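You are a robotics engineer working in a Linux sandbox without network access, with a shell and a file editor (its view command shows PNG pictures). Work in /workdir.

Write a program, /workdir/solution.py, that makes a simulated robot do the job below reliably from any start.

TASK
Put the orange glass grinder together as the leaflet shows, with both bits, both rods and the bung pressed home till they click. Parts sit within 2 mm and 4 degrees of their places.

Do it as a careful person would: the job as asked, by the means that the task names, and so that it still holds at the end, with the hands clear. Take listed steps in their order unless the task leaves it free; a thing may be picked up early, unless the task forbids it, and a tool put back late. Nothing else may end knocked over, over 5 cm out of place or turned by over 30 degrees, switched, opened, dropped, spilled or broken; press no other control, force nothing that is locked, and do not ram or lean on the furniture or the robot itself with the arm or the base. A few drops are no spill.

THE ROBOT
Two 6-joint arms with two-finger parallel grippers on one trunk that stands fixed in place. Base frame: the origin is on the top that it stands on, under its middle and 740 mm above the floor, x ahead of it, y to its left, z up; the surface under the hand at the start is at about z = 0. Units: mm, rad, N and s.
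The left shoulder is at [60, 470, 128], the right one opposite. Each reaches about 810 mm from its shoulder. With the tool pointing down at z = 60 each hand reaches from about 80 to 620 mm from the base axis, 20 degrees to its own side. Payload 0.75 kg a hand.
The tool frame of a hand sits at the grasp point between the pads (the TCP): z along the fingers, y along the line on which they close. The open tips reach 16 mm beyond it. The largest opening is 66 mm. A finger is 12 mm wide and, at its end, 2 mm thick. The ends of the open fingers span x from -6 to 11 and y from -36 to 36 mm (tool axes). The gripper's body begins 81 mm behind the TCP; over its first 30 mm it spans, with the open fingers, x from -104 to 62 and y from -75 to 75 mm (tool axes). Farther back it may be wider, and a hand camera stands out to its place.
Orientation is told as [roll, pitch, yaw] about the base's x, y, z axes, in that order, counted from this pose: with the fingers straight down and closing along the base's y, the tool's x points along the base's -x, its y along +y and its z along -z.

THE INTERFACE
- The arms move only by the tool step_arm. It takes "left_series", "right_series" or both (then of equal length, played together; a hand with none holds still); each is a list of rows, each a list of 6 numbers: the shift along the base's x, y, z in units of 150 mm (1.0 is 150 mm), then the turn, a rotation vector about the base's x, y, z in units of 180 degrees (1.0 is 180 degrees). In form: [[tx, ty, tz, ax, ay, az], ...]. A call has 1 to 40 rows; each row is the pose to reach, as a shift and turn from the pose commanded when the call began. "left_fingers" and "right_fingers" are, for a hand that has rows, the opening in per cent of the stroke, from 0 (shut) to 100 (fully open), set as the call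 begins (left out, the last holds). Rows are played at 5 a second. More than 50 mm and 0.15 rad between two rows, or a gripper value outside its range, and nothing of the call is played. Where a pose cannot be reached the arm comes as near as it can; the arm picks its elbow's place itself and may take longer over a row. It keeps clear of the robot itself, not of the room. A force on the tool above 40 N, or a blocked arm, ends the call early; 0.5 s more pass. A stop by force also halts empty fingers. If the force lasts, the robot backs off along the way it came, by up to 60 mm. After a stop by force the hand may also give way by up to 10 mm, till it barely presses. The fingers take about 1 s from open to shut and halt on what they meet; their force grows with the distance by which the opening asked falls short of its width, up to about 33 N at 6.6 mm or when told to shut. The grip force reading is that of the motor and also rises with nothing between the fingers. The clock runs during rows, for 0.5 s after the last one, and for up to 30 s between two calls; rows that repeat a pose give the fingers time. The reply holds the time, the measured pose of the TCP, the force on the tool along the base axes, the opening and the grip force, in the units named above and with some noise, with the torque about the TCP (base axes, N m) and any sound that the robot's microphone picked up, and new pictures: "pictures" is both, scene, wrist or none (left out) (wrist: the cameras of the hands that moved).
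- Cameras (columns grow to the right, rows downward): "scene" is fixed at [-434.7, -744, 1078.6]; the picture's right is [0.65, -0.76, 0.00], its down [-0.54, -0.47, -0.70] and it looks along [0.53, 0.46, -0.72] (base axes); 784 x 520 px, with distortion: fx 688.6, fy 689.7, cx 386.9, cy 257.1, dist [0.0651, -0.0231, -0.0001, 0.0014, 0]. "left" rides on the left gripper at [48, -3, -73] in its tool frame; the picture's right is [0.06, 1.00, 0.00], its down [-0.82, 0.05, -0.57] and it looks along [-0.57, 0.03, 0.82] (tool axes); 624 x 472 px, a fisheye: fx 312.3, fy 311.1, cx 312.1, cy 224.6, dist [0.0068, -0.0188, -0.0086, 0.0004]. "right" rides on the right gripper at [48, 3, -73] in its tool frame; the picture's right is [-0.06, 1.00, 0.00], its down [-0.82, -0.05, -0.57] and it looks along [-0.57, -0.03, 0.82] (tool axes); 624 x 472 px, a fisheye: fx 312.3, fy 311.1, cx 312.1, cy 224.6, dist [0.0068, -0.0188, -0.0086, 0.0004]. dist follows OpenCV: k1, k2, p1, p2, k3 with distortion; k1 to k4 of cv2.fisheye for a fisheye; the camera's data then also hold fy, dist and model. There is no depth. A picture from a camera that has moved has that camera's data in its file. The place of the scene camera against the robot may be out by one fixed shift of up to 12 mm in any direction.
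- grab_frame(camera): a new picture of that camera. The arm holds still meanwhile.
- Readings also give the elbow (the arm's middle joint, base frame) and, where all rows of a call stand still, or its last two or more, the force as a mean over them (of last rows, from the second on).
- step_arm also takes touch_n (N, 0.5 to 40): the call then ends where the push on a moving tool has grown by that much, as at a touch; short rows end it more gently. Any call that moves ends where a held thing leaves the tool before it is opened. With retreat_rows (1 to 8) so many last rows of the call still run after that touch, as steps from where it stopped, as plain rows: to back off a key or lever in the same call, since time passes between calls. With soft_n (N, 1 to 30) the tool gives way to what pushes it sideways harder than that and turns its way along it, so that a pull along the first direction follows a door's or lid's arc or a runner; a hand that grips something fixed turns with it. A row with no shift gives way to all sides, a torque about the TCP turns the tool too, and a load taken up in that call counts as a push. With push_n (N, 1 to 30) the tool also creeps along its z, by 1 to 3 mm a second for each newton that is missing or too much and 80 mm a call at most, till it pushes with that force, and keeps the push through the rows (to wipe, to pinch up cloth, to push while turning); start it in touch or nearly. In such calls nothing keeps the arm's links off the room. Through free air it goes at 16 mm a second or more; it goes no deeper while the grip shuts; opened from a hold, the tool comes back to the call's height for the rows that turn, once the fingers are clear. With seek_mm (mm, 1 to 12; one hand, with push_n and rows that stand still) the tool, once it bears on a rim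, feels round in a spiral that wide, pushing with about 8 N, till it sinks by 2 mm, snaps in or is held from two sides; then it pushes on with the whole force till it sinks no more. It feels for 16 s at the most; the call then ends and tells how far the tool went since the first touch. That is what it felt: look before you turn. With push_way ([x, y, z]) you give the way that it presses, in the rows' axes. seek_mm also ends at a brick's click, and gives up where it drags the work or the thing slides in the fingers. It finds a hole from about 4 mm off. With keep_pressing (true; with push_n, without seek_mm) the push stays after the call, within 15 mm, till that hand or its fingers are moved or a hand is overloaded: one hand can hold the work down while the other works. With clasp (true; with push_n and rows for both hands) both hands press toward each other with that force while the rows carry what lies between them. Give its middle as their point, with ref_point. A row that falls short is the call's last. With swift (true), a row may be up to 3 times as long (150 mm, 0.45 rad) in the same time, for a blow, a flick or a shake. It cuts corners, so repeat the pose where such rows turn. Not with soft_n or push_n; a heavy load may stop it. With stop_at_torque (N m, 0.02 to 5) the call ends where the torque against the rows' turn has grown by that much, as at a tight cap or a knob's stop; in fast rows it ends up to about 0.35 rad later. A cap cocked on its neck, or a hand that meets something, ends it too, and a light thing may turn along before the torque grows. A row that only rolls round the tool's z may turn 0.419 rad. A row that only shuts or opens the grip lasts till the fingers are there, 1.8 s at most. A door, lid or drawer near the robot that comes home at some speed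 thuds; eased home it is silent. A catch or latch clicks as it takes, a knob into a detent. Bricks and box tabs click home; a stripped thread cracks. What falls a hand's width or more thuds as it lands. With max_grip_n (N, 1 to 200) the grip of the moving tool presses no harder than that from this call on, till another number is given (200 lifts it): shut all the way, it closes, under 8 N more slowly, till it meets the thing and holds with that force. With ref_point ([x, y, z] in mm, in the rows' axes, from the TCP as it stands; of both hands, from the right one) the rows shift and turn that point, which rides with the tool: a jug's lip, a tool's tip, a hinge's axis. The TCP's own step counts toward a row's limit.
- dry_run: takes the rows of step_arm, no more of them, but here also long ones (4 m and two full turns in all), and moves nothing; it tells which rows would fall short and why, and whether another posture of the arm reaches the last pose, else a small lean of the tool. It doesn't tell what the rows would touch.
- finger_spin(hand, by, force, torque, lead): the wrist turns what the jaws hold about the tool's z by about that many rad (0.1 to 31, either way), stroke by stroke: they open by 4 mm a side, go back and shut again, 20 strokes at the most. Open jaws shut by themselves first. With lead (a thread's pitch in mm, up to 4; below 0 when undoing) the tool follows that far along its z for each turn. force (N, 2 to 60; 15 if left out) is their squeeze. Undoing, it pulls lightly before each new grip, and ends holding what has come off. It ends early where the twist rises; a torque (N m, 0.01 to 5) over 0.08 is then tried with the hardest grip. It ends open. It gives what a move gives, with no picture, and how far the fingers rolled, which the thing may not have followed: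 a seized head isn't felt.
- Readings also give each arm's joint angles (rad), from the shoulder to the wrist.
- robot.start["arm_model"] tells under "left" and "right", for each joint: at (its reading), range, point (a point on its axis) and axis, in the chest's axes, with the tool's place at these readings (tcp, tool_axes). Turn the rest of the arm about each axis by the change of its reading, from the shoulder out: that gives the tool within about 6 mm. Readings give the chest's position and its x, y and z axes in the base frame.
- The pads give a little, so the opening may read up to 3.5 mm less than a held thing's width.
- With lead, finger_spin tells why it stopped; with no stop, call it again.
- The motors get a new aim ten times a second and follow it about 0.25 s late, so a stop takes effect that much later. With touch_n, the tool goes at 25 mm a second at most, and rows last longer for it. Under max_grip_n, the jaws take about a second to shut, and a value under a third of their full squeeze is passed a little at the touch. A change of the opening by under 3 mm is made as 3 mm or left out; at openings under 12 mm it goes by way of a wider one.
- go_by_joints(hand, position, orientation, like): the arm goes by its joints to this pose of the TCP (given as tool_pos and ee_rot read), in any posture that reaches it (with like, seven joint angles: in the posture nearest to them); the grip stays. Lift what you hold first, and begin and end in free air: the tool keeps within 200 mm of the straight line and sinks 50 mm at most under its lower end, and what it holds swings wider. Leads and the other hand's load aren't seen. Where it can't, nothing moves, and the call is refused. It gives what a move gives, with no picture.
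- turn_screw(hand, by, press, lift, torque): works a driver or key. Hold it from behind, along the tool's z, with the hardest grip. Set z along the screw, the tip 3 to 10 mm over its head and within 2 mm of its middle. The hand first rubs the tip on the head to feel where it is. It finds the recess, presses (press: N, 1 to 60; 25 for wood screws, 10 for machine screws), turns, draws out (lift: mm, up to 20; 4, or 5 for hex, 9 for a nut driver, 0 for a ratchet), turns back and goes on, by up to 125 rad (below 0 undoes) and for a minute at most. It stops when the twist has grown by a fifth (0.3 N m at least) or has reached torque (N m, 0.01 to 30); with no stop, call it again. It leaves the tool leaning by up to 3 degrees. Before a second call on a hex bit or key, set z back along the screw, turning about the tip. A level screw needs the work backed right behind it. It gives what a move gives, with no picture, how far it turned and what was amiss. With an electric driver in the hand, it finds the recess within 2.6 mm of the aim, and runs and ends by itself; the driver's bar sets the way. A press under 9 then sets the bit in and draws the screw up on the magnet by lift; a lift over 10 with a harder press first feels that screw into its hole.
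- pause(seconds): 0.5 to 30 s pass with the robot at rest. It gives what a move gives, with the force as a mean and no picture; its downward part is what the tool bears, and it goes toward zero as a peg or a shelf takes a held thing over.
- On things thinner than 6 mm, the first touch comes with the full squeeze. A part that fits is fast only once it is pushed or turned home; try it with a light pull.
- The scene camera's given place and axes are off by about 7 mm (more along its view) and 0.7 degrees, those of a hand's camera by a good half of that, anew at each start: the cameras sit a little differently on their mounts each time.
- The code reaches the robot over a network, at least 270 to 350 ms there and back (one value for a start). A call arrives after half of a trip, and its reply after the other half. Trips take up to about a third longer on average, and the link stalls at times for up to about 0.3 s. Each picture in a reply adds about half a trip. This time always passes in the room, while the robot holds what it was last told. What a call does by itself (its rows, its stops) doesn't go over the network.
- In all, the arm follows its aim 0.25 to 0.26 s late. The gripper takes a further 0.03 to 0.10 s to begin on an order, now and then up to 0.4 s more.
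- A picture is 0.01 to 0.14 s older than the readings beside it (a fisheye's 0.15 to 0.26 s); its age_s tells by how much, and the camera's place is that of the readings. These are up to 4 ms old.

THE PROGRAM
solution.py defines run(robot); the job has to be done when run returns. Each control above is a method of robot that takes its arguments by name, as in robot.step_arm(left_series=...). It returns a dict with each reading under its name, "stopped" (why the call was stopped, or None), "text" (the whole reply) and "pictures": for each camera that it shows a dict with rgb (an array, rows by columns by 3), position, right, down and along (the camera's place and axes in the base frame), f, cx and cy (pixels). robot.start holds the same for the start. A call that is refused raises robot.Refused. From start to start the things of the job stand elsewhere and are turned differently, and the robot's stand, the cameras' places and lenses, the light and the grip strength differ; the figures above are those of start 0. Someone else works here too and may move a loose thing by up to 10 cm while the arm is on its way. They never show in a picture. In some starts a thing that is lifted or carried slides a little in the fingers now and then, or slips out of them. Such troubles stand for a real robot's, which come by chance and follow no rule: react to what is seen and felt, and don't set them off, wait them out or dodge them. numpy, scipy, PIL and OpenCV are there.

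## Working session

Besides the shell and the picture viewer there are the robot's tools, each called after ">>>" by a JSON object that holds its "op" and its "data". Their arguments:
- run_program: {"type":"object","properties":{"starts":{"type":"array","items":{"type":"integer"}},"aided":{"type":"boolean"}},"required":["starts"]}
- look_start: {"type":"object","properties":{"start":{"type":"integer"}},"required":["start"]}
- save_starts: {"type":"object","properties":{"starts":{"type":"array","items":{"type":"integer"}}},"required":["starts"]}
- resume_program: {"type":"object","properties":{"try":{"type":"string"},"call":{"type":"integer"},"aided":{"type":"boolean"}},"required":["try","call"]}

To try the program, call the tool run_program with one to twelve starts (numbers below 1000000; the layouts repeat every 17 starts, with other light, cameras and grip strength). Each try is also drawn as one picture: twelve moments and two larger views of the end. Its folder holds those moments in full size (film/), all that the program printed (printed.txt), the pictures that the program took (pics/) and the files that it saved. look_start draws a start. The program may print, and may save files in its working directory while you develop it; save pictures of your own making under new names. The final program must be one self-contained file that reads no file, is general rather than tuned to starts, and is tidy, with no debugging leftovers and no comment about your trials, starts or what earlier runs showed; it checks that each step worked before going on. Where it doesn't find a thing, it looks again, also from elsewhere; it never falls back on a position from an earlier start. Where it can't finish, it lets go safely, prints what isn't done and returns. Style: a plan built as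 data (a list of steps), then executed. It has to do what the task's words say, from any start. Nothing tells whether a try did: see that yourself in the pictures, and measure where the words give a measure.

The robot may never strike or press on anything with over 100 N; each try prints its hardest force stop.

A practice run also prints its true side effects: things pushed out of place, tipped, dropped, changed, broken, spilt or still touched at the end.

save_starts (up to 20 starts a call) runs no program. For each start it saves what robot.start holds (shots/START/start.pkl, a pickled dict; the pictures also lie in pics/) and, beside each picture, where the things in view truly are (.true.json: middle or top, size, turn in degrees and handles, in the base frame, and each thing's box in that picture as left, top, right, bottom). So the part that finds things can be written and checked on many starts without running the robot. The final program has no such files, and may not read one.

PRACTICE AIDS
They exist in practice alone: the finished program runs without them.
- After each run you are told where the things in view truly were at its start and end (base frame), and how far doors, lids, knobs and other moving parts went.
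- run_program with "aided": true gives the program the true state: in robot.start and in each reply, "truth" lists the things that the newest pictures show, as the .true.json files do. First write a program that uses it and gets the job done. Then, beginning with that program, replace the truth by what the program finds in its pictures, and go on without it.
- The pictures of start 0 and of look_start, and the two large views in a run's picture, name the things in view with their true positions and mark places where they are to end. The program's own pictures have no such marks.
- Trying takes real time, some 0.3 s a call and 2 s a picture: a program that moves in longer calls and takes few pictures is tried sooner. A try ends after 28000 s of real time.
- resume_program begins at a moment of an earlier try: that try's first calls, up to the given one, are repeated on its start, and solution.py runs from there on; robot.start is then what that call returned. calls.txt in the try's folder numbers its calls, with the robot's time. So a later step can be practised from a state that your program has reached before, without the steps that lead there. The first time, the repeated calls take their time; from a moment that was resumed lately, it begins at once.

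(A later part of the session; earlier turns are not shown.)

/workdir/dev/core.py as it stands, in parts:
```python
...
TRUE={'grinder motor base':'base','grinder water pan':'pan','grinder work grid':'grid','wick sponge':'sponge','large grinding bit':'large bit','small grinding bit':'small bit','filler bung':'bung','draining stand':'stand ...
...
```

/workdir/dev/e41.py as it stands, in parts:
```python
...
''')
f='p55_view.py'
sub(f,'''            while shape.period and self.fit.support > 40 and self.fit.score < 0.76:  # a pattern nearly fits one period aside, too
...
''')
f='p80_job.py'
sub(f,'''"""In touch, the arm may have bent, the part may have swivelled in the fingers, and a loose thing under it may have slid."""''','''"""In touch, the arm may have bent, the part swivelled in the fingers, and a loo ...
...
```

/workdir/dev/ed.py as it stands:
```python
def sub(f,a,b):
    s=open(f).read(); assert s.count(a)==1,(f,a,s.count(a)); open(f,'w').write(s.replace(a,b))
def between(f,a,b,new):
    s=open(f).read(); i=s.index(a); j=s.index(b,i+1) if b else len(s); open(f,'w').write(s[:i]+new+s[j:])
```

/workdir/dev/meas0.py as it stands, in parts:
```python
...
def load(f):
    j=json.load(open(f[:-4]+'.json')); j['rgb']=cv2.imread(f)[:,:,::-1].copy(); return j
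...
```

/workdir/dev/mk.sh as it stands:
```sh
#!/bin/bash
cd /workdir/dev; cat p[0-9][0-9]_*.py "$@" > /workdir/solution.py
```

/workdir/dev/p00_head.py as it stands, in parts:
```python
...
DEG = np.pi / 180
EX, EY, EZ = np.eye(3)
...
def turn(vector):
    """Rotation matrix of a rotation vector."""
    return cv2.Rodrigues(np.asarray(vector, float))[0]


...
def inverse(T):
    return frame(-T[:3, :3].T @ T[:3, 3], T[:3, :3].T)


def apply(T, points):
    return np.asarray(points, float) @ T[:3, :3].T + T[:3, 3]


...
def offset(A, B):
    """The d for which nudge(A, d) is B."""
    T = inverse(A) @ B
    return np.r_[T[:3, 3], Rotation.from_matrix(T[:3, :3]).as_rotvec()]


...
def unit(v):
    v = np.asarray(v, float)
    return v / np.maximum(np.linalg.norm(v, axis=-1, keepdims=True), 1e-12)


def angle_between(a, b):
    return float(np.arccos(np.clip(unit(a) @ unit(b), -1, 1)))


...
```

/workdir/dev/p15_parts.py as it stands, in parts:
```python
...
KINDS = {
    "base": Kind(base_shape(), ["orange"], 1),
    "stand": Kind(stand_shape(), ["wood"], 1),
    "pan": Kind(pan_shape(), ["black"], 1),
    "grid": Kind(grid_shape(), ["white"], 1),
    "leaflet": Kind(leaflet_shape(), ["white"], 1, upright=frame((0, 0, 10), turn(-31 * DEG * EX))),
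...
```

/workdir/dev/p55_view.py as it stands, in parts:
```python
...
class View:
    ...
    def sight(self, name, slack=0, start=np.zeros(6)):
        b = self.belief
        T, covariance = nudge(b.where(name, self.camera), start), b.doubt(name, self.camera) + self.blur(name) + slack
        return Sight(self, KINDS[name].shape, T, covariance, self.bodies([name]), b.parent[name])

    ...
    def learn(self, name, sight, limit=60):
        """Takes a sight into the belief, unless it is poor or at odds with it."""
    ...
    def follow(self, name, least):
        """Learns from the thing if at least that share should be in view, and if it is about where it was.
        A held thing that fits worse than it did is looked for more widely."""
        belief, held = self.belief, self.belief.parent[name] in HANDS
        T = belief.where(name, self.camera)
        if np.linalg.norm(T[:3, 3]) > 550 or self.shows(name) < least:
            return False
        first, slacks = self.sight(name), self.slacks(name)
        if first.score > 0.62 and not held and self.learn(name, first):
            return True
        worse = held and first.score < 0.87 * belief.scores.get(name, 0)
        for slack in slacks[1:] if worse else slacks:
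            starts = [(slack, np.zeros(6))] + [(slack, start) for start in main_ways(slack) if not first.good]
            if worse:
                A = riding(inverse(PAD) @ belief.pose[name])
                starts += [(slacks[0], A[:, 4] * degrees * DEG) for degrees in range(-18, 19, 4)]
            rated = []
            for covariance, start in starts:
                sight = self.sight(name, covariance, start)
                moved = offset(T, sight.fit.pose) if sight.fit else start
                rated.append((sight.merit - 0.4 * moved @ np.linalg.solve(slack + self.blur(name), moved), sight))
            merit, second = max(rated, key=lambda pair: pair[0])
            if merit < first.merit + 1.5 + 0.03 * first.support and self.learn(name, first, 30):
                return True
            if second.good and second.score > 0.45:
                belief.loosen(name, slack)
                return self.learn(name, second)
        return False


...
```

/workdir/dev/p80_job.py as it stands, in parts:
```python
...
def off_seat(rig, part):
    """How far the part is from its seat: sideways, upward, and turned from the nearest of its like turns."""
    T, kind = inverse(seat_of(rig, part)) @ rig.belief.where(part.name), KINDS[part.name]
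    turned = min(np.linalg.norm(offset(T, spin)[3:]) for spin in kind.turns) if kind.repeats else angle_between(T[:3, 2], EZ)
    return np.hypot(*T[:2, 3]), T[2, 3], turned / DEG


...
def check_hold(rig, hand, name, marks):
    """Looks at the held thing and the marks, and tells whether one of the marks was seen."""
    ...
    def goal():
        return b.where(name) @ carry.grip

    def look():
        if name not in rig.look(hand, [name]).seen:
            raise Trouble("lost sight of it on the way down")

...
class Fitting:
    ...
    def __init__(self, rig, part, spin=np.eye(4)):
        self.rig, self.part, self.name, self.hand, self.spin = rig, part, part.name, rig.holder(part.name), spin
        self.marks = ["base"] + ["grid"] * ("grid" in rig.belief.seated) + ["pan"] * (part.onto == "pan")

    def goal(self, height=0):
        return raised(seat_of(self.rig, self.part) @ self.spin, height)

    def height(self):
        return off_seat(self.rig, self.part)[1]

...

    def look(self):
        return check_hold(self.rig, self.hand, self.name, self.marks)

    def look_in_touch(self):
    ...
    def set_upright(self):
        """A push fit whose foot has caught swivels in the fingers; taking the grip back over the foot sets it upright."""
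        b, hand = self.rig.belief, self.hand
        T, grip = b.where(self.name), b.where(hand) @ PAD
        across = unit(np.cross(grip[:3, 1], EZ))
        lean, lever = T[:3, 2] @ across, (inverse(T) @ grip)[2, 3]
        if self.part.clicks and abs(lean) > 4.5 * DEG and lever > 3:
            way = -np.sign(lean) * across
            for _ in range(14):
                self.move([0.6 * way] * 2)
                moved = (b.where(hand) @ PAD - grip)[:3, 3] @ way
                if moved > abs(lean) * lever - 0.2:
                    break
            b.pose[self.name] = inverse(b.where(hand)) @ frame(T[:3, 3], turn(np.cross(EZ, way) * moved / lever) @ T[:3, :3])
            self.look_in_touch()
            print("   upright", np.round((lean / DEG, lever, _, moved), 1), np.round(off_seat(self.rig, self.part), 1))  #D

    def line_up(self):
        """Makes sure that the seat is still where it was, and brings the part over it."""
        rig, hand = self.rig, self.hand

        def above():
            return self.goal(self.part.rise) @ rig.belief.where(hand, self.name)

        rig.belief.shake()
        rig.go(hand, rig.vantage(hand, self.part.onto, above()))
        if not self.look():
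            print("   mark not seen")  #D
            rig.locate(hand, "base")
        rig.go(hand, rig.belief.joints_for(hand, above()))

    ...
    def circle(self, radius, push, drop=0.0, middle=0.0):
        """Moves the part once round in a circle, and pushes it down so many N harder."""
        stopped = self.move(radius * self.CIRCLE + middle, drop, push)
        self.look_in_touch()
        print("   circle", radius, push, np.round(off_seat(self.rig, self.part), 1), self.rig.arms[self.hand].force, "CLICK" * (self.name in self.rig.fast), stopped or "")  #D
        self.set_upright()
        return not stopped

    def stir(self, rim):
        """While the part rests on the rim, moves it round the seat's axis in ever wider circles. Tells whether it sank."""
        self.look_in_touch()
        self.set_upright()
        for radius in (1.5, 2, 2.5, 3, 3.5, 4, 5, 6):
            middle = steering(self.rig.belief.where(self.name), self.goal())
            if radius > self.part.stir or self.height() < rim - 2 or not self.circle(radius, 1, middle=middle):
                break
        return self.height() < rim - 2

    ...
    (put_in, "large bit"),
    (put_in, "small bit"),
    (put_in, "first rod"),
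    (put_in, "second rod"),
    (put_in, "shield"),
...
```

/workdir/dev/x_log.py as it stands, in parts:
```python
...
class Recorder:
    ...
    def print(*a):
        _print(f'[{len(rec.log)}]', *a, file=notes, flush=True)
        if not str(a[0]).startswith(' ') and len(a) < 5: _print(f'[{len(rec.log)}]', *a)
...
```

```bash
cd /workdir/dev; export OMP_NUM_THREADS=1; cat > t_rel.py <<'E'
"""t_rel.py RUN FIRST LAST THING...: true and believed places on the base at each look"""
from core import *
import sys
L=pickle.load(open(f'/workdir/runs/{sys.argv[1]}/log.pkl','rb')); a,z=int(sys.argv[2]),int(sys.argv[3]); tr={}; V={v['call']:v for v in L['views']}
for i,(n,k,r) in enumerate(L['log'],1):
    rods=[t for t in r.get('truth') or [] if 'rod' in t['name']]
    for t in r.get('truth') or []: tr[TRUE.get(t['name'],t['name'].split()[-1])]=t
    if a<=i<=z and i in V and V[i]['notes']:
        W=V[i]['notes'][-1]['where']; out=[]
        for m in sys.argv[4:]:
            mid=apply(W[m],KINDS[m].middle); t=min(rods,key=lambda t:np.linalg.norm(t['centre']-mid)) if 'rod' in m else tr[m]
            c=turn(-EZ*tr['base']['yaw']*DEG)@(np.array(t['centre'])-tr['base']['centre'])+(0,0,63)
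            T=inverse(W['base'])@W[m]; e=apply(T,KINDS[m].middle)
            out.append(f"{m} true {c[0]:.1f},{c[1]:.1f},{c[2]:.0f}/{t['tilt']} bel {e[0]:.1f},{e[1]:.1f},{e[2]:.1f}/{angle_between(T[:3,2],EZ)/DEG:.1f} ({T[0,2]/DEG:.1f},{T[1,2]/DEG:.1f})")
        print(i,' | '.join(out),' '.join(f"{x['name'][:3]}{'' if x['ok'] else '!'}{x['score']:.2f}" for x in V[i]['notes']))
E
python3 t_rel.py 041_start202 170 370 bung; python3 t_rel.py 041_start205 60 295 pan grid; python3 t_rel.py 041_start207 620 700 'second rod'
```

```text
171 bung true 34.2,-54.5,131/0 bel 34.6,-54.4,131.7/0.1 (-0.1,-0.0) bas0.69 gri0.90 bun0.66
173 bung true 35.2,-54.7,119/0 bel 34.8,-55.1,119.5/0.1 (-0.0,-0.1) bas0.67 gri0.90 bun0.71
177 bung true 35.2,-54.7,112/0 bel 34.9,-55.0,112.5/0.2 (-0.1,-0.2) bas0.61 gri0.87 bun0.69
183 bung true 35.4,-53.7,106/1 bel 35.5,-54.3,106.0/1.0 (0.2,-1.0) bas0.54 gri0.81 bun0.67
185 bung true 36.4,-53.9,104/1 bel 35.2,-54.5,105.2/3.9 (-2.6,-2.9) bas0.54 gri0.79 bun0.71
188 bung true 36.4,-53.9,104/2 bel 35.0,-54.6,105.0/4.5 (-3.1,-3.3) bas0.53 gri0.78 bun0.71
190 bung true 35.4,-53.7,104/2 bel 34.7,-54.7,105.1/4.8 (-3.1,-3.6) bas0.53 gri0.79 bun0.72
199 bung true 37.6,-53.1,104/2 bel 35.7,-54.2,105.0/4.2 (-2.5,-3.3) bas0.52 gri0.79 bun0.69
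201 bung true 37.6,-53.1,104/1 bel 36.0,-54.2,105.0/4.8 (-3.3,-3.5) bas0.55 gri0.78 bun0.67
209 bung true 38.5,-53.3,104/1 bel 36.3,-54.1,105.1/5.3 (-3.3,-4.2) bas0.57 gri0.78 bun0.63
211 bung true 38.5,-53.3,101/4 bel 38.4,-52.8,101.0/6.9 (6.5,2.1) bas0.58 gri0.77 bun0.78
226 bung true 38.3,-54.3,101/4 bel 37.0,-53.6,101.1/6.2 (5.9,1.7) bas0.56 gri0.76 bun0.62
228 bung true 37.4,-54.1,101/4 bel 36.6,-53.8,100.9/6.3 (6.1,1.5) bas0.55 gri0.76 bun0.64
237 bung true 37.0,-56.1,101/4 bel 35.2,-54.6,101.0/5.3 (5.2,1.0) bas0.54 gri0.76 bun0.56
239 bung true 36.0,-55.9,101/3 bel 34.6,-54.9,100.9/5.8 (5.6,1.2) bas0.54 gri0.76 bun0.60
253 bung true 35.8,-56.9,101/3 bel 33.6,-55.6,100.9/5.2 (5.1,0.8) bas0.51 gri0.75 bun0.61
255 bung true 34.8,-56.7,101/2 bel 32.9,-55.9,100.8/5.3 (5.3,0.8) bas0.52 gri0.75 bun0.61
263 bung true 34.6,-57.7,101/2 bel 32.1,-56.5,100.8/5.0 (4.9,0.6) bas0.49 gri0.75 bun0.61
265 bung true 33.7,-57.5,101/2 bel 31.7,-56.8,100.5/5.1 (5.1,0.7) bas0.51 gri0.75 bun0.55
277 bung true 33.7,-57.5,101/4 bel 30.9,-57.2,100.3/4.7 (4.6,0.4) bas0.51 gri0.75 bun0.53
279 bung true 32.3,-59.2,101/5 bel 30.4,-57.7,100.1/5.1 (5.0,1.0) bas0.57 gri0.74 bun0.54
293 bung true 32.3,-58.5,101/7 bel 31.2,-56.3,99.4/5.5 (5.4,0.9) bas0.62 gri0.73 bun0.52
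295 bung true 32.2,-58.8,102/10 bel 29.9,-58.0,99.5/5.7 (5.6,1.0) bas!0.59 gri0.73 bun0.45
305 bung true 32.4,-57.8,102/11 bel 29.2,-58.4,99.7/4.7 (4.6,0.6) bas!0.59 gri0.72 bun0.37
307 bung true 32.2,-58.8,102/12 bel 29.0,-57.0,99.9/5.3 (5.2,0.7) bas0.57 gri0.72 bun0.42
316 bung true 31.2,-57.9,102/14 bel 26.7,-58.1,104.7/1.5 (1.4,-0.7) bas0.59 gri0.73 bun0.45
320 bung true 33.4,-57.2,103/13 bel 30.3,-59.4,103.0/3.7 (2.4,-2.7) gri0.90 bas0.69 bun0.47
322 bung true 33.4,-57.2,103/13 bel 32.8,-59.6,104.1/1.6 (1.3,-1.0) gri!0.87 gri!0.87 gri0.87 bas!0.62 bas!0.62 bas0.63 bun0.62
324 bung true 33.4,-57.2,103/13 bel 32.8,-59.2,103.3/10.5 (-8.3,-6.4) gri0.83 sta0.70 bas0.63 bun0.76
327 bung true 33.4,-57.2,103/13 bel 33.0,-59.4,103.4/12.1 (-9.2,-7.8) gri0.87 sta0.71 bun0.85
329 bung true 33.4,-57.2,103/13 bel 33.0,-59.6,103.5/12.7 (-9.6,-8.2) gri0.89 sta0.76 bun0.85
331 bung true 33.4,-57.2,103/13 bel 33.0,-59.7,103.5/13.0 (-9.8,-8.3) gri0.89 sta0.75 bun0.85
333 bung true 33.4,-57.2,103/13 bel 33.0,-59.7,103.5/13.1 (-9.9,-8.4) gri0.87 sta0.83 bun0.83
340 bung true 33.4,-57.2,103/13 bel 33.0,-59.7,103.4/13.2 (-10.1,-8.4) gri0.83 sta0.83 bun0.81
345 bung true 34.4,-57.3,102/11 bel 33.4,-58.6,102.6/12.5 (-9.5,-7.9) sta0.82 bas0.75 gri0.84 bun0.75
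359 bung true 35.8,-54.5,102/7 bel 35.5,-55.6,102.3/7.4 (-5.8,-4.5) sta0.83 bas0.73 gri0.84 bun!0.79 bun0.80
361 bung true 35.9,-53.5,100/1 bel 36.1,-54.9,100.8/1.5 (-1.4,-0.5) sta0.84 bas0.73 gri0.84 bun0.82
363 bung true 35.9,-53.5,100/1 bel 36.1,-54.9,100.3/0.6 (-0.5,0.2) sta0.83 bas0.72 gri0.83 bun0.84
365 bung true 35.9,-53.5,100/1 bel 36.1,-54.8,100.6/0.7 (-0.6,0.4) sta0.83 bas0.72 gri0.84 bun0.85
369 bung true 35.9,-53.5,101/0 bel 36.0,-54.6,101.6/0.7 (-0.6,-0.2) gri0.89 sta0.83 bas0.73 bun0.86
67 pan true 0.9,-14.7,111/0 bel 0.3,-14.2,110.7/0.0 (0.0,-0.0) | grid true 216.9,150.4,12/0 bel 216.8,150.5,11.1/0.1 (-0.0,0.1) bas0.63 pan0.81
73 pan true 0.4,-15.6,102/1 bel 0.1,-16.0,101.8/0.6 (-0.1,0.6) | grid true 216.9,150.4,12/0 bel 216.8,150.5,11.1/0.1 (-0.0,0.1) bas0.67 pan0.78
77 pan true 0.4,-15.6,95/1 bel -0.0,-15.2,94.5/0.4 (-0.2,0.3) | grid true 216.9,150.4,12/0 bel 216.8,150.5,11.1/0.1 (-0.0,0.1) bas0.75 pan0.78
82 pan true 0.4,-15.6,87/0 bel -0.1,-15.2,87.5/0.2 (0.0,0.2) | grid true 216.9,150.4,12/0 bel 216.8,150.5,11.1/0.1 (-0.0,0.1) bas0.79 pan0.76
86 pan true -0.5,-15.2,85/0 bel -0.3,-15.2,85.3/0.5 (0.5,0.1) | grid true 216.9,150.4,12/0 bel 216.8,150.5,11.1/0.1 (-0.0,0.1) bas0.81 pan0.75
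89 pan true -0.5,-15.2,85/0 bel -0.3,-15.0,84.9/0.4 (-0.4,-0.2) | grid true 216.9,150.4,12/0 bel 216.7,150.6,11.0/0.1 (-0.0,0.1) bas0.75 pan0.71
92 pan true -0.5,-15.2,85/0 bel 0.0,-15.0,84.6/0.0 (0.0,0.0) | grid true 216.9,150.4,12/0 bel 216.8,151.0,11.0/0.1 (-0.0,0.1) gri0.88 gri0.88
94 pan true -0.5,-15.2,85/0 bel 0.0,-15.0,84.6/0.0 (0.0,0.0) | grid true 216.9,150.4,12/0 bel 216.2,151.9,11.0/0.1 (0.0,0.1) gri0.85
96 pan true -0.5,-15.2,85/0 bel 0.0,-15.0,84.6/0.0 (0.0,0.0) | grid true 216.9,150.4,12/0 bel 216.1,152.1,11.0/0.1 (0.0,0.1) gri0.87
98 pan true -0.5,-15.2,85/0 bel 0.0,-15.0,84.6/0.0 (0.0,0.0) | grid true 216.9,150.4,12/0 bel 216.1,152.1,11.0/0.2 (0.1,0.1) gri0.85
105 pan true -0.5,-15.2,85/0 bel 0.0,-15.0,84.6/0.0 (0.0,0.0) | grid true 216.9,150.4,12/0 bel 216.1,152.1,11.0/0.2 (0.1,0.2) gri0.84
110 pan true -0.5,-15.2,85/0 bel 0.1,-14.9,84.6/0.0 (0.0,0.0) | grid true 219.6,151.4,72/1 bel 218.2,153.5,72.3/0.7 (-0.7,-0.0) pan0.74 gri0.89
112 pan true -0.5,-15.2,85/0 bel -0.0,-15.0,84.7/0.1 (0.1,-0.0) | grid true -68.0,-15.7,168/0 bel -67.9,-16.2,168.6/0.4 (-0.4,0.2) bas0.84 pan0.73 gri0.87
114 pan true -0.5,-15.2,85/0 bel -0.1,-15.0,84.7/0.1 (0.1,-0.0) | grid true -1.8,-15.7,171/0 bel -1.5,-15.7,171.6/0.5 (0.4,-0.3) bas0.75 pan0.47 gri0.87
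116 pan true -0.5,-15.2,85/0 bel -0.1,-15.0,84.7/0.1 (0.1,-0.0) | grid true -0.1,-14.3,160/0 bel -0.2,-14.5,159.9/0.2 (0.2,0.0) bas0.70 pan0.41 gri0.88
118 pan true -0.5,-15.2,85/0 bel -1.1,-15.0,84.7/0.1 (0.1,-0.0) | grid true -0.1,-14.3,147/0 bel 0.6,-14.0,147.3/0.3 (0.2,0.1) bas0.76 pan0.76 gri0.88
122 pan true -0.5,-15.2,85/0 bel -1.3,-15.0,84.7/0.1 (0.1,-0.0) | grid true -1.8,-15.7,140/0 bel -1.7,-15.4,140.4/0.2 (0.0,0.2) bas0.78 pan0.43 gri0.88
127 pan true -0.5,-15.2,85/0 bel -1.7,-15.3,84.7/0.1 (0.1,-0.0) | grid true -2.3,-14.4,131/0 bel -1.9,-14.8,132.1/0.4 (0.2,0.4) bas0.76 pan0.47 gri0.88
134 pan true -0.5,-15.2,85/0 bel -2.0,-15.1,84.9/0.1 (0.1,-0.0) | grid true -1.8,-15.7,113/1 bel -1.1,-15.4,113.7/0.5 (0.1,0.5) bas0.74 pan0.58 gri0.88
141 pan true -0.5,-15.2,85/0 bel -3.1,-14.8,84.7/0.2 (0.2,-0.1) | grid true -2.7,-15.3,107/3 bel -2.8,-14.7,107.4/2.8 (2.8,0.2) bas0.64 pan0.40 gri!0.87 gri0.91
143 pan true -0.5,-15.2,85/0 bel -3.4,-14.8,84.7/0.3 (0.3,-0.1) | grid true -2.3,-14.4,106/3 bel -1.9,-14.6,106.3/3.0 (3.0,-0.0) bas0.69 pan0.68 gri0.91
146 pan true -0.5,-15.2,85/0 bel -3.7,-15.0,84.7/0.4 (0.4,-0.0) | grid true -1.8,-15.7,106/3 bel -2.2,-14.9,106.4/3.0 (3.0,-0.1) bas0.72 pan0.70 gri0.91
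151 pan true 0.9,-14.7,85/0 bel -3.3,-15.0,84.6/0.4 (0.4,-0.0) | grid true 1.3,-16.1,103/0 bel 1.1,-15.5,103.0/0.2 (0.2,0.1) sta0.83 bas0.73 gri0.86
153 pan true 0.9,-14.7,85/0 bel -3.3,-15.0,84.6/0.4 (0.4,-0.0) | grid true 1.3,-16.1,103/0 bel 1.4,-15.4,103.2/0.1 (-0.1,-0.1) bas0.65 gri0.89
155 pan true 0.9,-14.7,85/0 bel -3.3,-15.0,84.6/0.4 (0.4,-0.0) | grid true 1.3,-16.1,103/0 bel 1.5,-15.3,103.1/0.1 (0.0,-0.1) bas0.70 gri0.77
157 pan true 0.9,-14.7,85/0 bel -3.3,-15.0,84.6/0.4 (0.4,-0.0) | grid true 1.3,-16.1,103/0 bel 1.4,-15.4,103.2/0.2 (0.1,-0.2) bas0.67 sta0.87 gri0.90
159 pan true 0.9,-14.7,85/0 bel -3.3,-15.0,84.6/0.4 (0.4,-0.0) | grid true 1.3,-16.1,103/0 bel 1.4,-15.4,103.2/0.2 (0.1,-0.1) gri0.85
161 pan true 0.9,-14.7,85/0 bel -3.3,-15.0,84.6/0.4 (0.4,-0.0) | grid true 1.3,-16.1,103/0 bel 1.4,-15.4,103.2/0.2 (0.1,-0.1) gri0.85
163 pan true 0.9,-14.7,85/0 bel -3.3,-15.0,84.6/0.4 (0.4,-0.0) | grid true 1.3,-16.1,103/0 bel 1.4,-15.4,103.2/0.1 (0.1,-0.1) gri0.83
170 pan true 0.9,-14.7,85/0 bel -3.3,-15.0,84.6/0.4 (0.4,-0.0) | grid true 1.3,-16.1,103/0 bel 1.4,-15.4,103.2/0.1 (0.1,-0.1) gri0.80
174 pan true 0.9,-14.7,85/0 bel -3.3,-15.0,84.6/0.4 (0.4,-0.0) | grid true 2.6,-13.4,168/0 bel 3.3,-13.8,168.8/0.6 (-0.3,-0.5) gri0.86
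176 pan true 0.9,-14.7,85/0 bel 0.6,-14.7,84.7/0.1 (0.1,-0.0) | grid true -68.0,-15.7,167/0 bel -67.9,-16.7,167.1/0.6 (-0.6,-0.0) bas0.79 pan0.75 gri0.87
178 pan true 0.9,-14.7,85/0 bel 0.6,-14.6,84.7/0.1 (0.1,-0.0) | grid true -0.9,-16.1,173/1 bel -0.4,-15.9,173.5/0.4 (0.4,0.1) bas0.67 pan0.57 gri0.88
180 pan true 0.9,-14.7,85/0 bel 0.6,-14.6,84.7/0.1 (0.1,0.0) | grid true -0.1,-14.3,161/1 bel -0.2,-14.7,161.5/0.5 (0.3,0.4) bas0.64 pan0.47 gri0.88
182 pan true 0.9,-14.7,85/0 bel -0.5,-14.6,84.7/0.1 (0.1,0.0) | grid true 0.4,-15.6,145/1 bel 1.1,-15.7,145.3/0.3 (0.2,0.2) bas0.67 pan0.74 gri0.88
186 pan true 0.9,-14.7,85/0 bel -1.7,-14.6,84.7/0.1 (0.1,0.0) | grid true -1.0,-13.9,140/0 bel -0.3,-14.3,140.7/0.3 (0.2,0.2) bas0.76 pan0.70 gri0.88
191 pan true 0.9,-14.7,85/0 bel -2.3,-15.1,84.7/0.0 (0.0,0.0) | grid true -2.3,-14.4,132/1 bel -1.9,-14.7,132.5/0.2 (0.1,0.2) bas0.79 pan0.52 gri0.89
199 pan true 0.9,-14.7,85/0 bel -2.3,-14.5,84.7/0.1 (-0.1,0.0) | grid true -2.7,-15.3,112/1 bel -2.5,-15.0,112.7/0.7 (0.3,0.6) bas0.71 pan0.58 gri0.88
204 pan true 0.9,-14.7,85/0 bel -2.5,-14.3,84.6/0.1 (-0.0,-0.1) | grid true -2.3,-14.4,107/3 bel -2.5,-14.3,108.1/2.8 (2.8,0.6) bas0.69 pan0.48 gri!0.88 gri0.91
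206 pan true 0.9,-14.7,85/0 bel -2.6,-14.3,84.7/0.1 (-0.0,-0.1) | grid true -2.3,-14.4,106/3 bel -1.8,-13.9,106.9/3.1 (3.1,0.0) bas0.72 pan0.53 gri0.90
208 pan true 0.9,-14.7,85/0 bel -3.0,-14.1,84.6/0.1 (-0.1,-0.1) | grid true -2.3,-14.4,106/3 bel -1.7,-14.0,106.9/3.4 (3.4,0.1) bas0.72 pan0.59 gri0.91
210 pan true -0.1,-14.3,85/0 bel -3.4,-14.3,84.5/0.2 (-0.1,-0.2) | grid true -2.3,-14.4,106/3 bel -2.0,-14.3,106.8/3.6 (3.6,0.1) bas0.74 pan0.56 gri0.91
212 pan true -0.5,-15.2,85/0 bel -3.4,-14.6,84.4/0.2 (-0.0,-0.2) | grid true -2.3,-14.4,106/3 bel -2.0,-14.4,106.5/3.6 (3.6,0.1) bas0.74 pan0.65 gri0.91
214 pan true -0.5,-15.2,85/0 bel -3.3,-15.0,84.6/0.1 (0.1,-0.1) | grid true -1.4,-14.8,106/3 bel -1.5,-14.5,106.2/3.4 (3.4,0.1) bas0.74 pan0.57 gri0.90
217 pan true -0.5,-15.2,85/0 bel -3.5,-15.1,84.6/0.3 (0.2,-0.1) | grid true -1.8,-15.7,106/3 bel -1.9,-14.9,106.7/3.6 (3.5,0.1) bas0.73 pan0.66 gri0.90
222 pan true 0.9,-14.7,85/0 bel -3.2,-15.2,84.6/0.2 (0.2,-0.1) | grid true 1.3,-13.8,103/0 bel 1.2,-14.0,103.4/0.6 (0.5,0.3) bas0.75 gri0.85
224 pan true 0.9,-14.7,85/0 bel -3.2,-15.2,84.6/0.2 (0.2,-0.1) | grid true 1.3,-13.8,103/0 bel 1.3,-14.1,103.3/0.1 (0.0,-0.1) bas0.67 gri0.89
226 pan true 0.9,-14.7,85/0 bel -3.2,-15.2,84.6/0.2 (0.2,-0.1) | grid true 1.3,-13.8,103/0 bel 1.4,-13.9,103.2/0.1 (0.0,-0.1) bas0.70 gri0.77
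229 pan true 0.9,-14.7,85/0 bel -3.2,-15.2,84.6/0.2 (0.2,-0.1) | grid true 1.3,-13.8,103/0 bel 1.2,-13.8,103.2/0.1 (-0.1,0.0) gri0.86
231 pan true 0.9,-14.7,85/0 bel -3.2,-15.2,84.6/0.2 (0.2,-0.1) | grid true 1.3,-13.8,103/0 bel 1.2,-13.8,103.2/0.1 (-0.1,0.0) gri0.83
233 pan true 0.9,-14.7,85/0 bel -3.2,-15.2,84.6/0.2 (0.2,-0.1) | grid true 1.3,-13.8,103/0 bel 1.2,-13.8,103.2/0.1 (-0.1,0.0) gri0.85
235 pan true 0.9,-14.7,85/0 bel -3.2,-15.2,84.6/0.2 (0.2,-0.1) | grid true 1.3,-13.8,103/0 bel 1.2,-13.8,103.2/0.1 (-0.1,0.0) gri0.88
241 pan true 0.9,-14.7,85/0 bel -3.2,-15.2,84.6/0.2 (0.2,-0.1) | grid true 1.3,-13.8,103/0 bel 1.2,-13.8,103.2/0.1 (-0.1,0.0) gri0.85
246 pan true 0.4,-15.6,85/0 bel -3.2,-15.2,84.6/0.2 (0.2,-0.1) | grid true 1.3,-16.1,166/1 bel 1.4,-15.8,166.3/0.9 (0.3,0.9) gri0.85
248 pan true 0.4,-15.6,85/0 bel 0.2,-15.2,84.7/0.0 (0.0,0.0) | grid true 93.8,-26.1,171/1 bel 93.7,-25.0,171.1/0.7 (0.3,-0.6) bas0.67 pan0.83 gri0.83
250 pan true 0.4,-15.6,85/0 bel 0.6,-15.3,84.7/0.0 (0.0,0.0) | grid true 0.4,-15.6,170/0 bel -0.2,-15.1,170.2/0.2 (-0.2,0.1) bas0.74 pan0.64 gri0.84
252 pan true 0.4,-15.6,85/0 bel 0.4,-15.4,84.8/0.0 (-0.0,-0.0) | grid true 1.8,-15.2,162/0 bel 1.1,-14.8,161.9/0.4 (0.1,-0.4) bas0.69 pan!0.51 pan0.53 gri0.84
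254 pan true 0.4,-15.6,85/0 bel 0.3,-15.4,84.8/0.0 (-0.0,-0.0) | grid true 0.4,-15.6,149/0 bel -0.1,-15.7,149.1/0.2 (0.1,-0.1) bas0.67 pan0.42 gri0.84
259 pan true 0.4,-15.6,85/0 bel 0.3,-15.4,84.7/0.0 (-0.0,-0.0) | grid true -0.5,-15.2,140/0 bel -0.5,-15.6,140.1/0.4 (0.1,-0.3) bas0.66 pan0.39 gri0.85
267 pan true 0.4,-15.6,85/0 bel 0.1,-15.6,84.7/0.0 (0.0,-0.0) | grid true 1.3,-16.1,133/1 bel 0.8,-15.8,132.7/0.7 (0.4,-0.5) bas0.68 pan0.58 gri0.85
277 pan true 0.4,-15.6,85/0 bel 0.3,-15.4,84.7/0.1 (0.1,-0.0) | grid true 1.3,-16.1,114/1 bel 0.2,-16.0,114.4/1.0 (-0.1,-1.0) bas0.77 pan0.57 gri0.84
286 pan true 0.4,-15.6,85/0 bel 0.3,-15.4,84.7/0.1 (0.1,-0.0) | grid true 0.4,-15.6,105/1 bel 0.2,-15.8,105.8/1.2 (-0.1,-1.2) bas0.70 gri0.84
290 pan true 0.4,-15.6,85/0 bel 0.4,-15.4,84.8/0.2 (0.1,-0.1) | grid true 1.3,-16.1,103/0 bel 0.5,-16.2,103.2/0.1 (-0.1,-0.0) bas0.68 pan0.47 gri0.85
293 pan true 0.4,-15.6,85/0 bel 0.6,-15.6,84.8/0.2 (0.2,-0.1) | grid true 1.3,-16.1,103/0 bel 0.7,-15.9,102.8/0.4 (-0.3,-0.2) bas0.67 gri0.83
620 second rod true -68.0,78.3,126/0 bel -61.1,79.9,124.8/0.6 (0.3,-0.5) bas0.39 gri!0.39 sec0.81
624 second rod true -66.8,76.4,115/0 bel -60.1,77.6,114.0/0.1 (-0.1,-0.0) bas0.41 gri!0.47 sec0.79
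633 second rod true -68.0,78.3,110/1 bel -60.5,80.3,108.3/0.2 (-0.1,0.2) bas0.43 gri!0.23 sec0.77
635 second rod true -67.9,77.3,110/0 bel -60.1,79.4,108.1/0.8 (0.4,-0.7) bas0.45 gri!0.25 sec0.77
637 second rod true -65.6,74.6,110/4 bel -58.7,76.8,108.1/4.6 (2.1,-4.0) bas0.53 gri!0.30 sec0.75
645 second rod true -66.9,77.4,110/3 bel -60.0,79.4,108.5/3.4 (1.6,-3.0) bas!0.43 gri!0.26 sec0.76
647 second rod true -66.9,77.4,110/3 bel -60.0,79.5,108.5/3.3 (1.7,-2.9) bas!0.44 gri!0.26 sec0.75
649 second rod true -65.8,76.5,110/6 bel -57.0,77.2,108.7/6.2 (2.8,-5.5) bas0.49 gri!0.26 sec0.72
661 second rod true -68.0,78.3,110/5 bel -58.6,79.9,108.8/5.6 (2.5,-4.9) bas!0.43 gri!0.21 sec0.74
663 second rod true -69.3,80.2,110/7 bel -60.5,81.3,109.0/7.0 (2.9,-6.4) bas0.45 gri!0.38 sec0.70
677 second rod true -70.6,83.0,110/7 bel -62.3,84.2,109.4/6.5 (2.7,-5.9) bas!0.38 gri!0.35 sec0.68
679 second rod true -70.6,83.0,110/9 bel -62.2,82.4,110.7/9.6 (3.9,-8.7) bas0.39 gri!0.35 sec0.69
694 second rod true -74.4,88.6,110/10 bel -74.0,87.4,111.1/10.7 (4.4,-9.7) bas0.71 gri0.61 sec0.71
696 second rod true -73.2,87.7,109/17 bel -73.4,87.3,109.9/17.0 (7.1,-15.2) bas0.71 gri0.66 sec0.65
```

```bash
cd /workdir/dev; export OMP_NUM_THREADS=1; awk -F'[][]' '$2>=585 && $2<=640' ../runs/041_start207/notes.txt | cut -c1-120; python3 sv.py 041_start207 606 633 1 | cut -c1-200
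```

```text
[590]    close second rod [24.51  1.76  4.41  0.72]
[603]    rim 14 [0.32 2.82 1.14]
[612]    felt [0.4 2.5 0.5] [  4.1 -12.    9.8]
[614]    seen [8.5 2.4 0.5] 
[620]    close second rod [5.93 2.6  4.28 0.64]
[630]    rim 14 [0.27 0.34 0.09]
[635]    circle 1.5 1 [ 1.9 12.6  0.8] [  4.7 -16.3  13. ]  
[637]    circle 2 1 [ 1.5 12.8  4.6] [-2.8 10.1  2.5]  
609 l base 0.68 0.61 s31 x3 | grid 0.79 0.87 s59 x3 | second rod 0.76 0.39 s55 x2 |
614 l base 0.48 0.61 s21 x4 | grid!! 0.75 0.88 s59 x172 | grid!! 0.75 0.88 s59 x172 | grid!! 0.75 0.88 s59 x129 | second rod 0.75 0.40 s52 x0 |
616 l base 0.40 0.75 s32 x10 | grid!! 0.42 0.46 s34 x-1 | second rod 0.81 0.50 s62 x15 |
618 l base 0.40 0.68 s28 x1 | grid!! 0.42 0.47 s29 x-1 | second rod 0.81 0.51 s62 x2 |
620 l base 0.39 0.69 s28 x0 | grid!! 0.39 0.44 s24 x-1 | second rod 0.81 0.46 s63 x0 |
624 l base 0.41 0.61 s26 x0 | grid!! 0.47 0.41 s34 x-1 | second rod 0.79 0.42 s61 x0 |
633 l base 0.43 0.57 s28 x4 | grid!! 0.23 0.45 s10 x-1 | second rod 0.77 0.41 s61 x1 |
```

View /workdir/tmp/a.png

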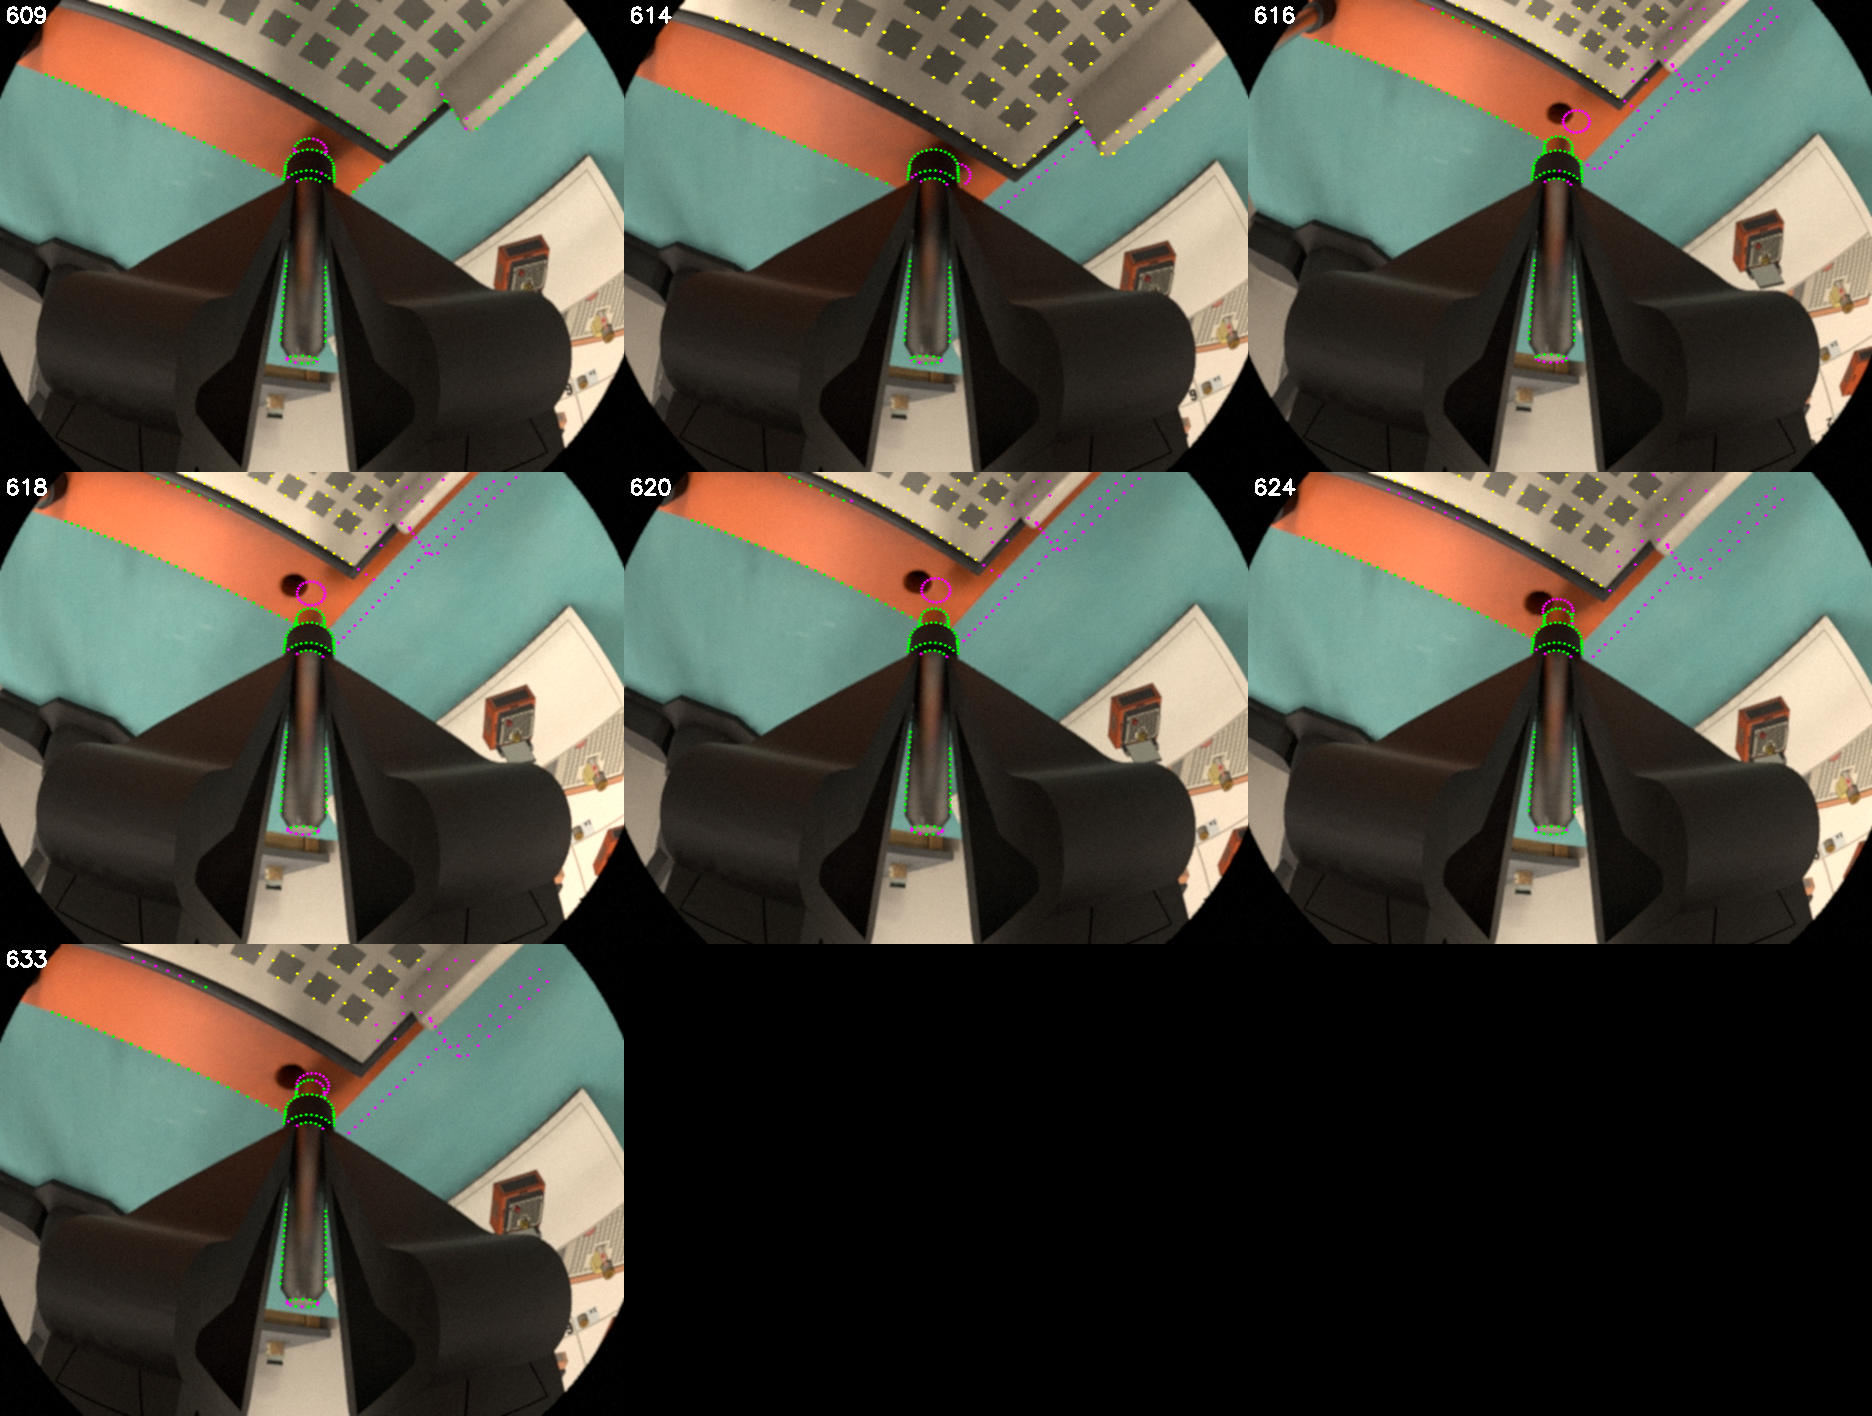

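```bash
cd /workdir/dev; export OMP_NUM_THREADS=1; cat > t_pan.py <<'E'
from core import *
import glob,sys
for d in sorted(sum((glob.glob(f'/workdir/runs/{p}*') for p in sys.argv[1:]),[])):
    L=pickle.load(open(d+'/log.pkl','rb')); tr={}; V={v['call']:v for v in L['views']}; out=[]; jumps=[]; last=None
    for i,(n,k,r) in enumerate(L['log'],1):
        for t in r.get('truth') or []: tr[TRUE.get(t['name'])]=t
        if i in V and V[i]['notes']:
            W=V[i]['notes'][-1]['where']
            if V[i]['held']=='grid':
                p=[x for x in V[i]['notes'] if x['name']=='pan' and x['ok']]
                if p:
                    c=turn(-EZ*tr['base']['yaw']*DEG)@(np.array(tr['pan']['centre'])-tr['base']['centre']); e=(inverse(W['base'])@W['pan'])[:3,3]
                    out.append(f"{p[-1]['share']:.2f}:{np.hypot(*(e-c)[:2]):.1f}")
            if 'base' in W:
                if last is not None and i>40:
                    j=np.abs(offset(last,W['base'])*[1,1,1,100,100,100]).max()
                    if j>2.5: jumps.append((i,round(j,1)))
                last=W['base']
    print(d[23:],' '.join(out[:14]),'JUMPS',[(a,float(b)) for a,b in jumps])
E
python3 t_pan.py 041; grep -c upright ../runs/041*/notes.txt | cut -d/ -f3- | tr '\n' ' '; awk -F'[][]' '$2>=165 && $2<=290' ../runs/041_start203/notes.txt | cut -c1-120
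```

```text
200 0.33:0.8 0.08:0.6 0.06:0.5 0.05:0.6 0.02:0.6 0.01:0.8 0.02:0.6 0.03:1.3 JUMPS []
201 0.22:0.7 0.08:0.8 0.02:0.9 0.02:0.1 0.01:1.1 0.01:0.5 JUMPS []
202 0.34:0.9 0.14:0.4 0.10:0.5 0.06:0.6 0.05:0.6 0.04:1.3 0.04:1.2 0.03:1.2 0.05:0.8 0.03:1.1 0.03:1.3 0.02:1.5 0.02:0.9 0.02:1.6 JUMPS [(322, 3.7)]
203 0.45:1.1 0.14:1.0 0.12:0.8 0.06:1.0 0.05:1.1 0.04:2.3 0.04:2.6 0.04:2.6 0.21:0.4 0.04:0.4 0.03:0.2 0.03:0.3 0.02:0.8 0.01:0.4 JUMPS [(672, 4.2)]
204 0.38:0.3 0.08:0.4 0.02:0.2 0.02:1.3 0.02:0.7 0.02:1.4 0.02:1.5 0.02:1.1 JUMPS []
205 0.40:0.7 0.42:0.5 0.15:0.5 0.08:0.5 0.06:0.7 0.06:0.9 0.05:1.2 0.04:1.5 0.04:2.7 0.04:3.1 0.04:3.3 0.38:0.3 0.15:0.3 0.11:0.3 JUMPS []
206 0.46:0.8 0.10:0.7 0.09:0.7 0.06:0.8 0.02:0.8 0.02:0.8 0.01:0.9 0.01:0.6 0.02:0.5 0.03:0.9 0.03:0.8 0.03:0.8 0.03:1.1 JUMPS []
207 0.28:0.6 0.10:0.7 0.06:0.7 0.02:1.4 0.02:0.8 0.02:0.8 0.01:0.7 0.02:0.9 0.02:0.8 0.02:0.9 0.02:1.1 JUMPS [(614, 7.8), (694, 8.1)]
208 0.41:0.1 0.14:0.2 0.06:0.1 0.06:0.5 0.05:0.5 0.04:0.3 0.03:0.4 0.04:0.4 0.04:0.2 0.02:0.6 0.02:0.6 JUMPS []
209 0.43:1.3 0.38:0.9 0.07:1.6 0.04:1.6 0.02:1.6 0.02:1.9 0.02:3.2 0.02:2.9 0.02:2.1 0.03:2.0 0.03:0.6 0.03:0.7 0.02:0.9 0.02:0.7 JUMPS []
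210 0.38:0.1 0.07:0.3 0.03:0.6 0.02:0.7 0.02:1.0 0.01:2.0 0.02:2.1 0.04:0.3 0.04:0.3 0.05:0.3 0.04:0.9 0.04:0.7 0.04:0.7 0.04:0.8 JUMPS []
211 0.36:0.4 0.10:0.2 0.08:0.2 0.02:0.3 0.01:0.3 0.01:0.4 0.01:0.3 0.03:0.5 0.03:0.6 0.03:0.8 0.03:1.0 JUMPS [(556, 3.7)]
041_start200/notes.txt:2 041_start201/notes.txt:3 041_start202/notes.txt:12 041_start203/notes.txt:0 041_start204/notes.txt:0 041_start205/notes.txt:0 041_start206/notes.txt:0 041_start207/notes.txt:9 041_start208/notes.txt:0 041_start209/notes.txt:5 041_start210/notes.txt:3 041_start211/notes.txt:0 [168]    close grid [15.48  0.42 -1.2   0.12]
[178]    rim 33.5 [0.58 0.05 0.19]
[190]    rim 6.3 [0.11 2.16 0.63]
[196]    felt [0.7 4.  3.2] [-0.5  0.2 13.1]
[198]    seen [0.5 4.3 3.2] 
[198]    draw
[203]    after True [3.45 0.76 0.29]
[205]    after True [3.65 0.72 0.14]
[207]    after True [3.5  0.72 0.08]
[207] grid: it doesn't sit right
[210] grid left 0.15 tilt 0 at [-61.   0.  14.] w 3.2 False
[216]    close left [28.14  1.    0.34  0.3 ]
[223]    grasp [0.33 0.47 0.4 ]
[234]    close grid [11.94  0.59 -1.52  0.32]
[244]    rim 33.5 [ 0.92 -0.51  0.69]
[262]    rim 6.3 [ 0.67 -0.39  0.55]
[269]    felt [2.  1.7 0.9] [ 2.9 -6.2 16.1]
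[271]    seen [0.7 1.2 0.6] 
[274]    after True [0.9  0.74 0.33]
[277] bung right 0.02 tilt -15 at [ 0.  0. 16.] w 22 False
[283]    close right [14.8   0.39 -3.51  0.54]
```

```bash
cd /workdir/dev; cat > e42.py <<'E'
from ed import *
f='p80_job.py'
sub(f,'''        self.marks = ["base"] + ["grid"] * ("grid" in rig.belief.seated) + ["pan"] * (part.onto == "pan")
''','''        self.marks = ["base"] + ["grid"] * ("grid" in rig.belief.seated)
''')
sub(f,'''    def look(self):
        return check_hold(self.rig, self.hand, self.name, self.marks)
''','''    def look(self, also=()):
        return check_hold(self.rig, self.hand, self.name, [*self.marks, *also])
''')
sub(f,'''        if not self.look():
            print("   mark not seen")  #D
''','''        if not self.look({self.part.onto} - set(self.marks)):
            print("   mark not seen")  #D
''')
sub(f,'''        lean, lever = T[:3, 2] @ across, (inverse(T) @ grip)[2, 3]
        if self.part.clicks and abs(lean) > 4.5 * DEG and lever > 3:
''','''        lever, foot = (inverse(T) @ grip)[2, 3], (self.goal() if self.name in self.rig.fast else T)[:3, 3]
        lean = unit(apply(T, lever * EZ) - foot) @ across
        if self.part.clicks and abs(lean) > 4.5 * DEG and lever > 3:
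''')
sub(f,'''            if radius > self.part.stir or self.height() < rim - 2 or not self.circle(radius, 1, middle=middle):
                break
''','''            sideways, height, _ = off_seat(self.rig, self.part)
            if radius > self.part.stir or height < rim - 2 or sideways > 7 or not self.circle(radius, 1, middle=middle):
                break
''')
sub(f,'''    (put_in, "small bit"),
''','''    (put_in, "small bit"),
    (centre, "grid", 1.2),
''')
f='p55_view.py'
sub(f,'''        worse = held and first.score''','''        if name == "base" and "grid" in belief.seated and self.follow("grid", 0.02):  # then the base hasn't moved
            return self.learn(name, self.sight(name), 30)
        worse = held and first.score''')
E
python3 e42.py; sed -n '/def set_upright/,/def line_up/p' p80_job.py
```

```text
    def set_upright(self):
        """A push fit whose foot has caught swivels in the fingers; taking the grip back over the foot sets it upright."""
        b, hand = self.rig.belief, self.hand
        T, grip = b.where(self.name), b.where(hand) @ PAD
        across = unit(np.cross(grip[:3, 1], EZ))
        lever, foot = (inverse(T) @ grip)[2, 3], (self.goal() if self.name in self.rig.fast else T)[:3, 3]
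        lean = unit(apply(T, lever * EZ) - foot) @ across
        if self.part.clicks and abs(lean) > 4.5 * DEG and lever > 3:
            way = -np.sign(lean) * across
            for _ in range(14):
                self.move([0.6 * way] * 2)
                moved = (b.where(hand) @ PAD - grip)[:3, 3] @ way
                if moved > abs(lean) * lever - 0.2:
                    break
            b.pose[self.name] = inverse(b.where(hand)) @ frame(T[:3, 3], turn(np.cross(EZ, way) * moved / lever) @ T[:3, :3])
            self.look_in_touch()
            print("   upright", np.round((lean / DEG, lever, _, moved), 1), np.round(off_seat(self.rig, self.part), 1))  #D

    def line_up(self):
```

```bash
cd /workdir/dev; cat > e43.py <<'E'
from ed import *
f='p80_job.py'
between(f,'''        lever, foot = (inverse(T) @ grip)''','''            way = -np.sign(lean)''','''        lean, lever = T[:3, 2] @ across, (inverse(T) @ grip)[2, 3]
        overhang = np.sign(lean) * (apply(T, lever * EZ) - self.goal()[:3, 3]) @ across
        if self.part.clicks and abs(lean) > 4.5 * DEG and lever > 3 and (self.name not in self.rig.fast or overhang > 0.4):
''')
E
python3 e43.py; ./mk.sh x_log.py; python3 -m py_compile ../solution.py
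```

```text
(no output)
```

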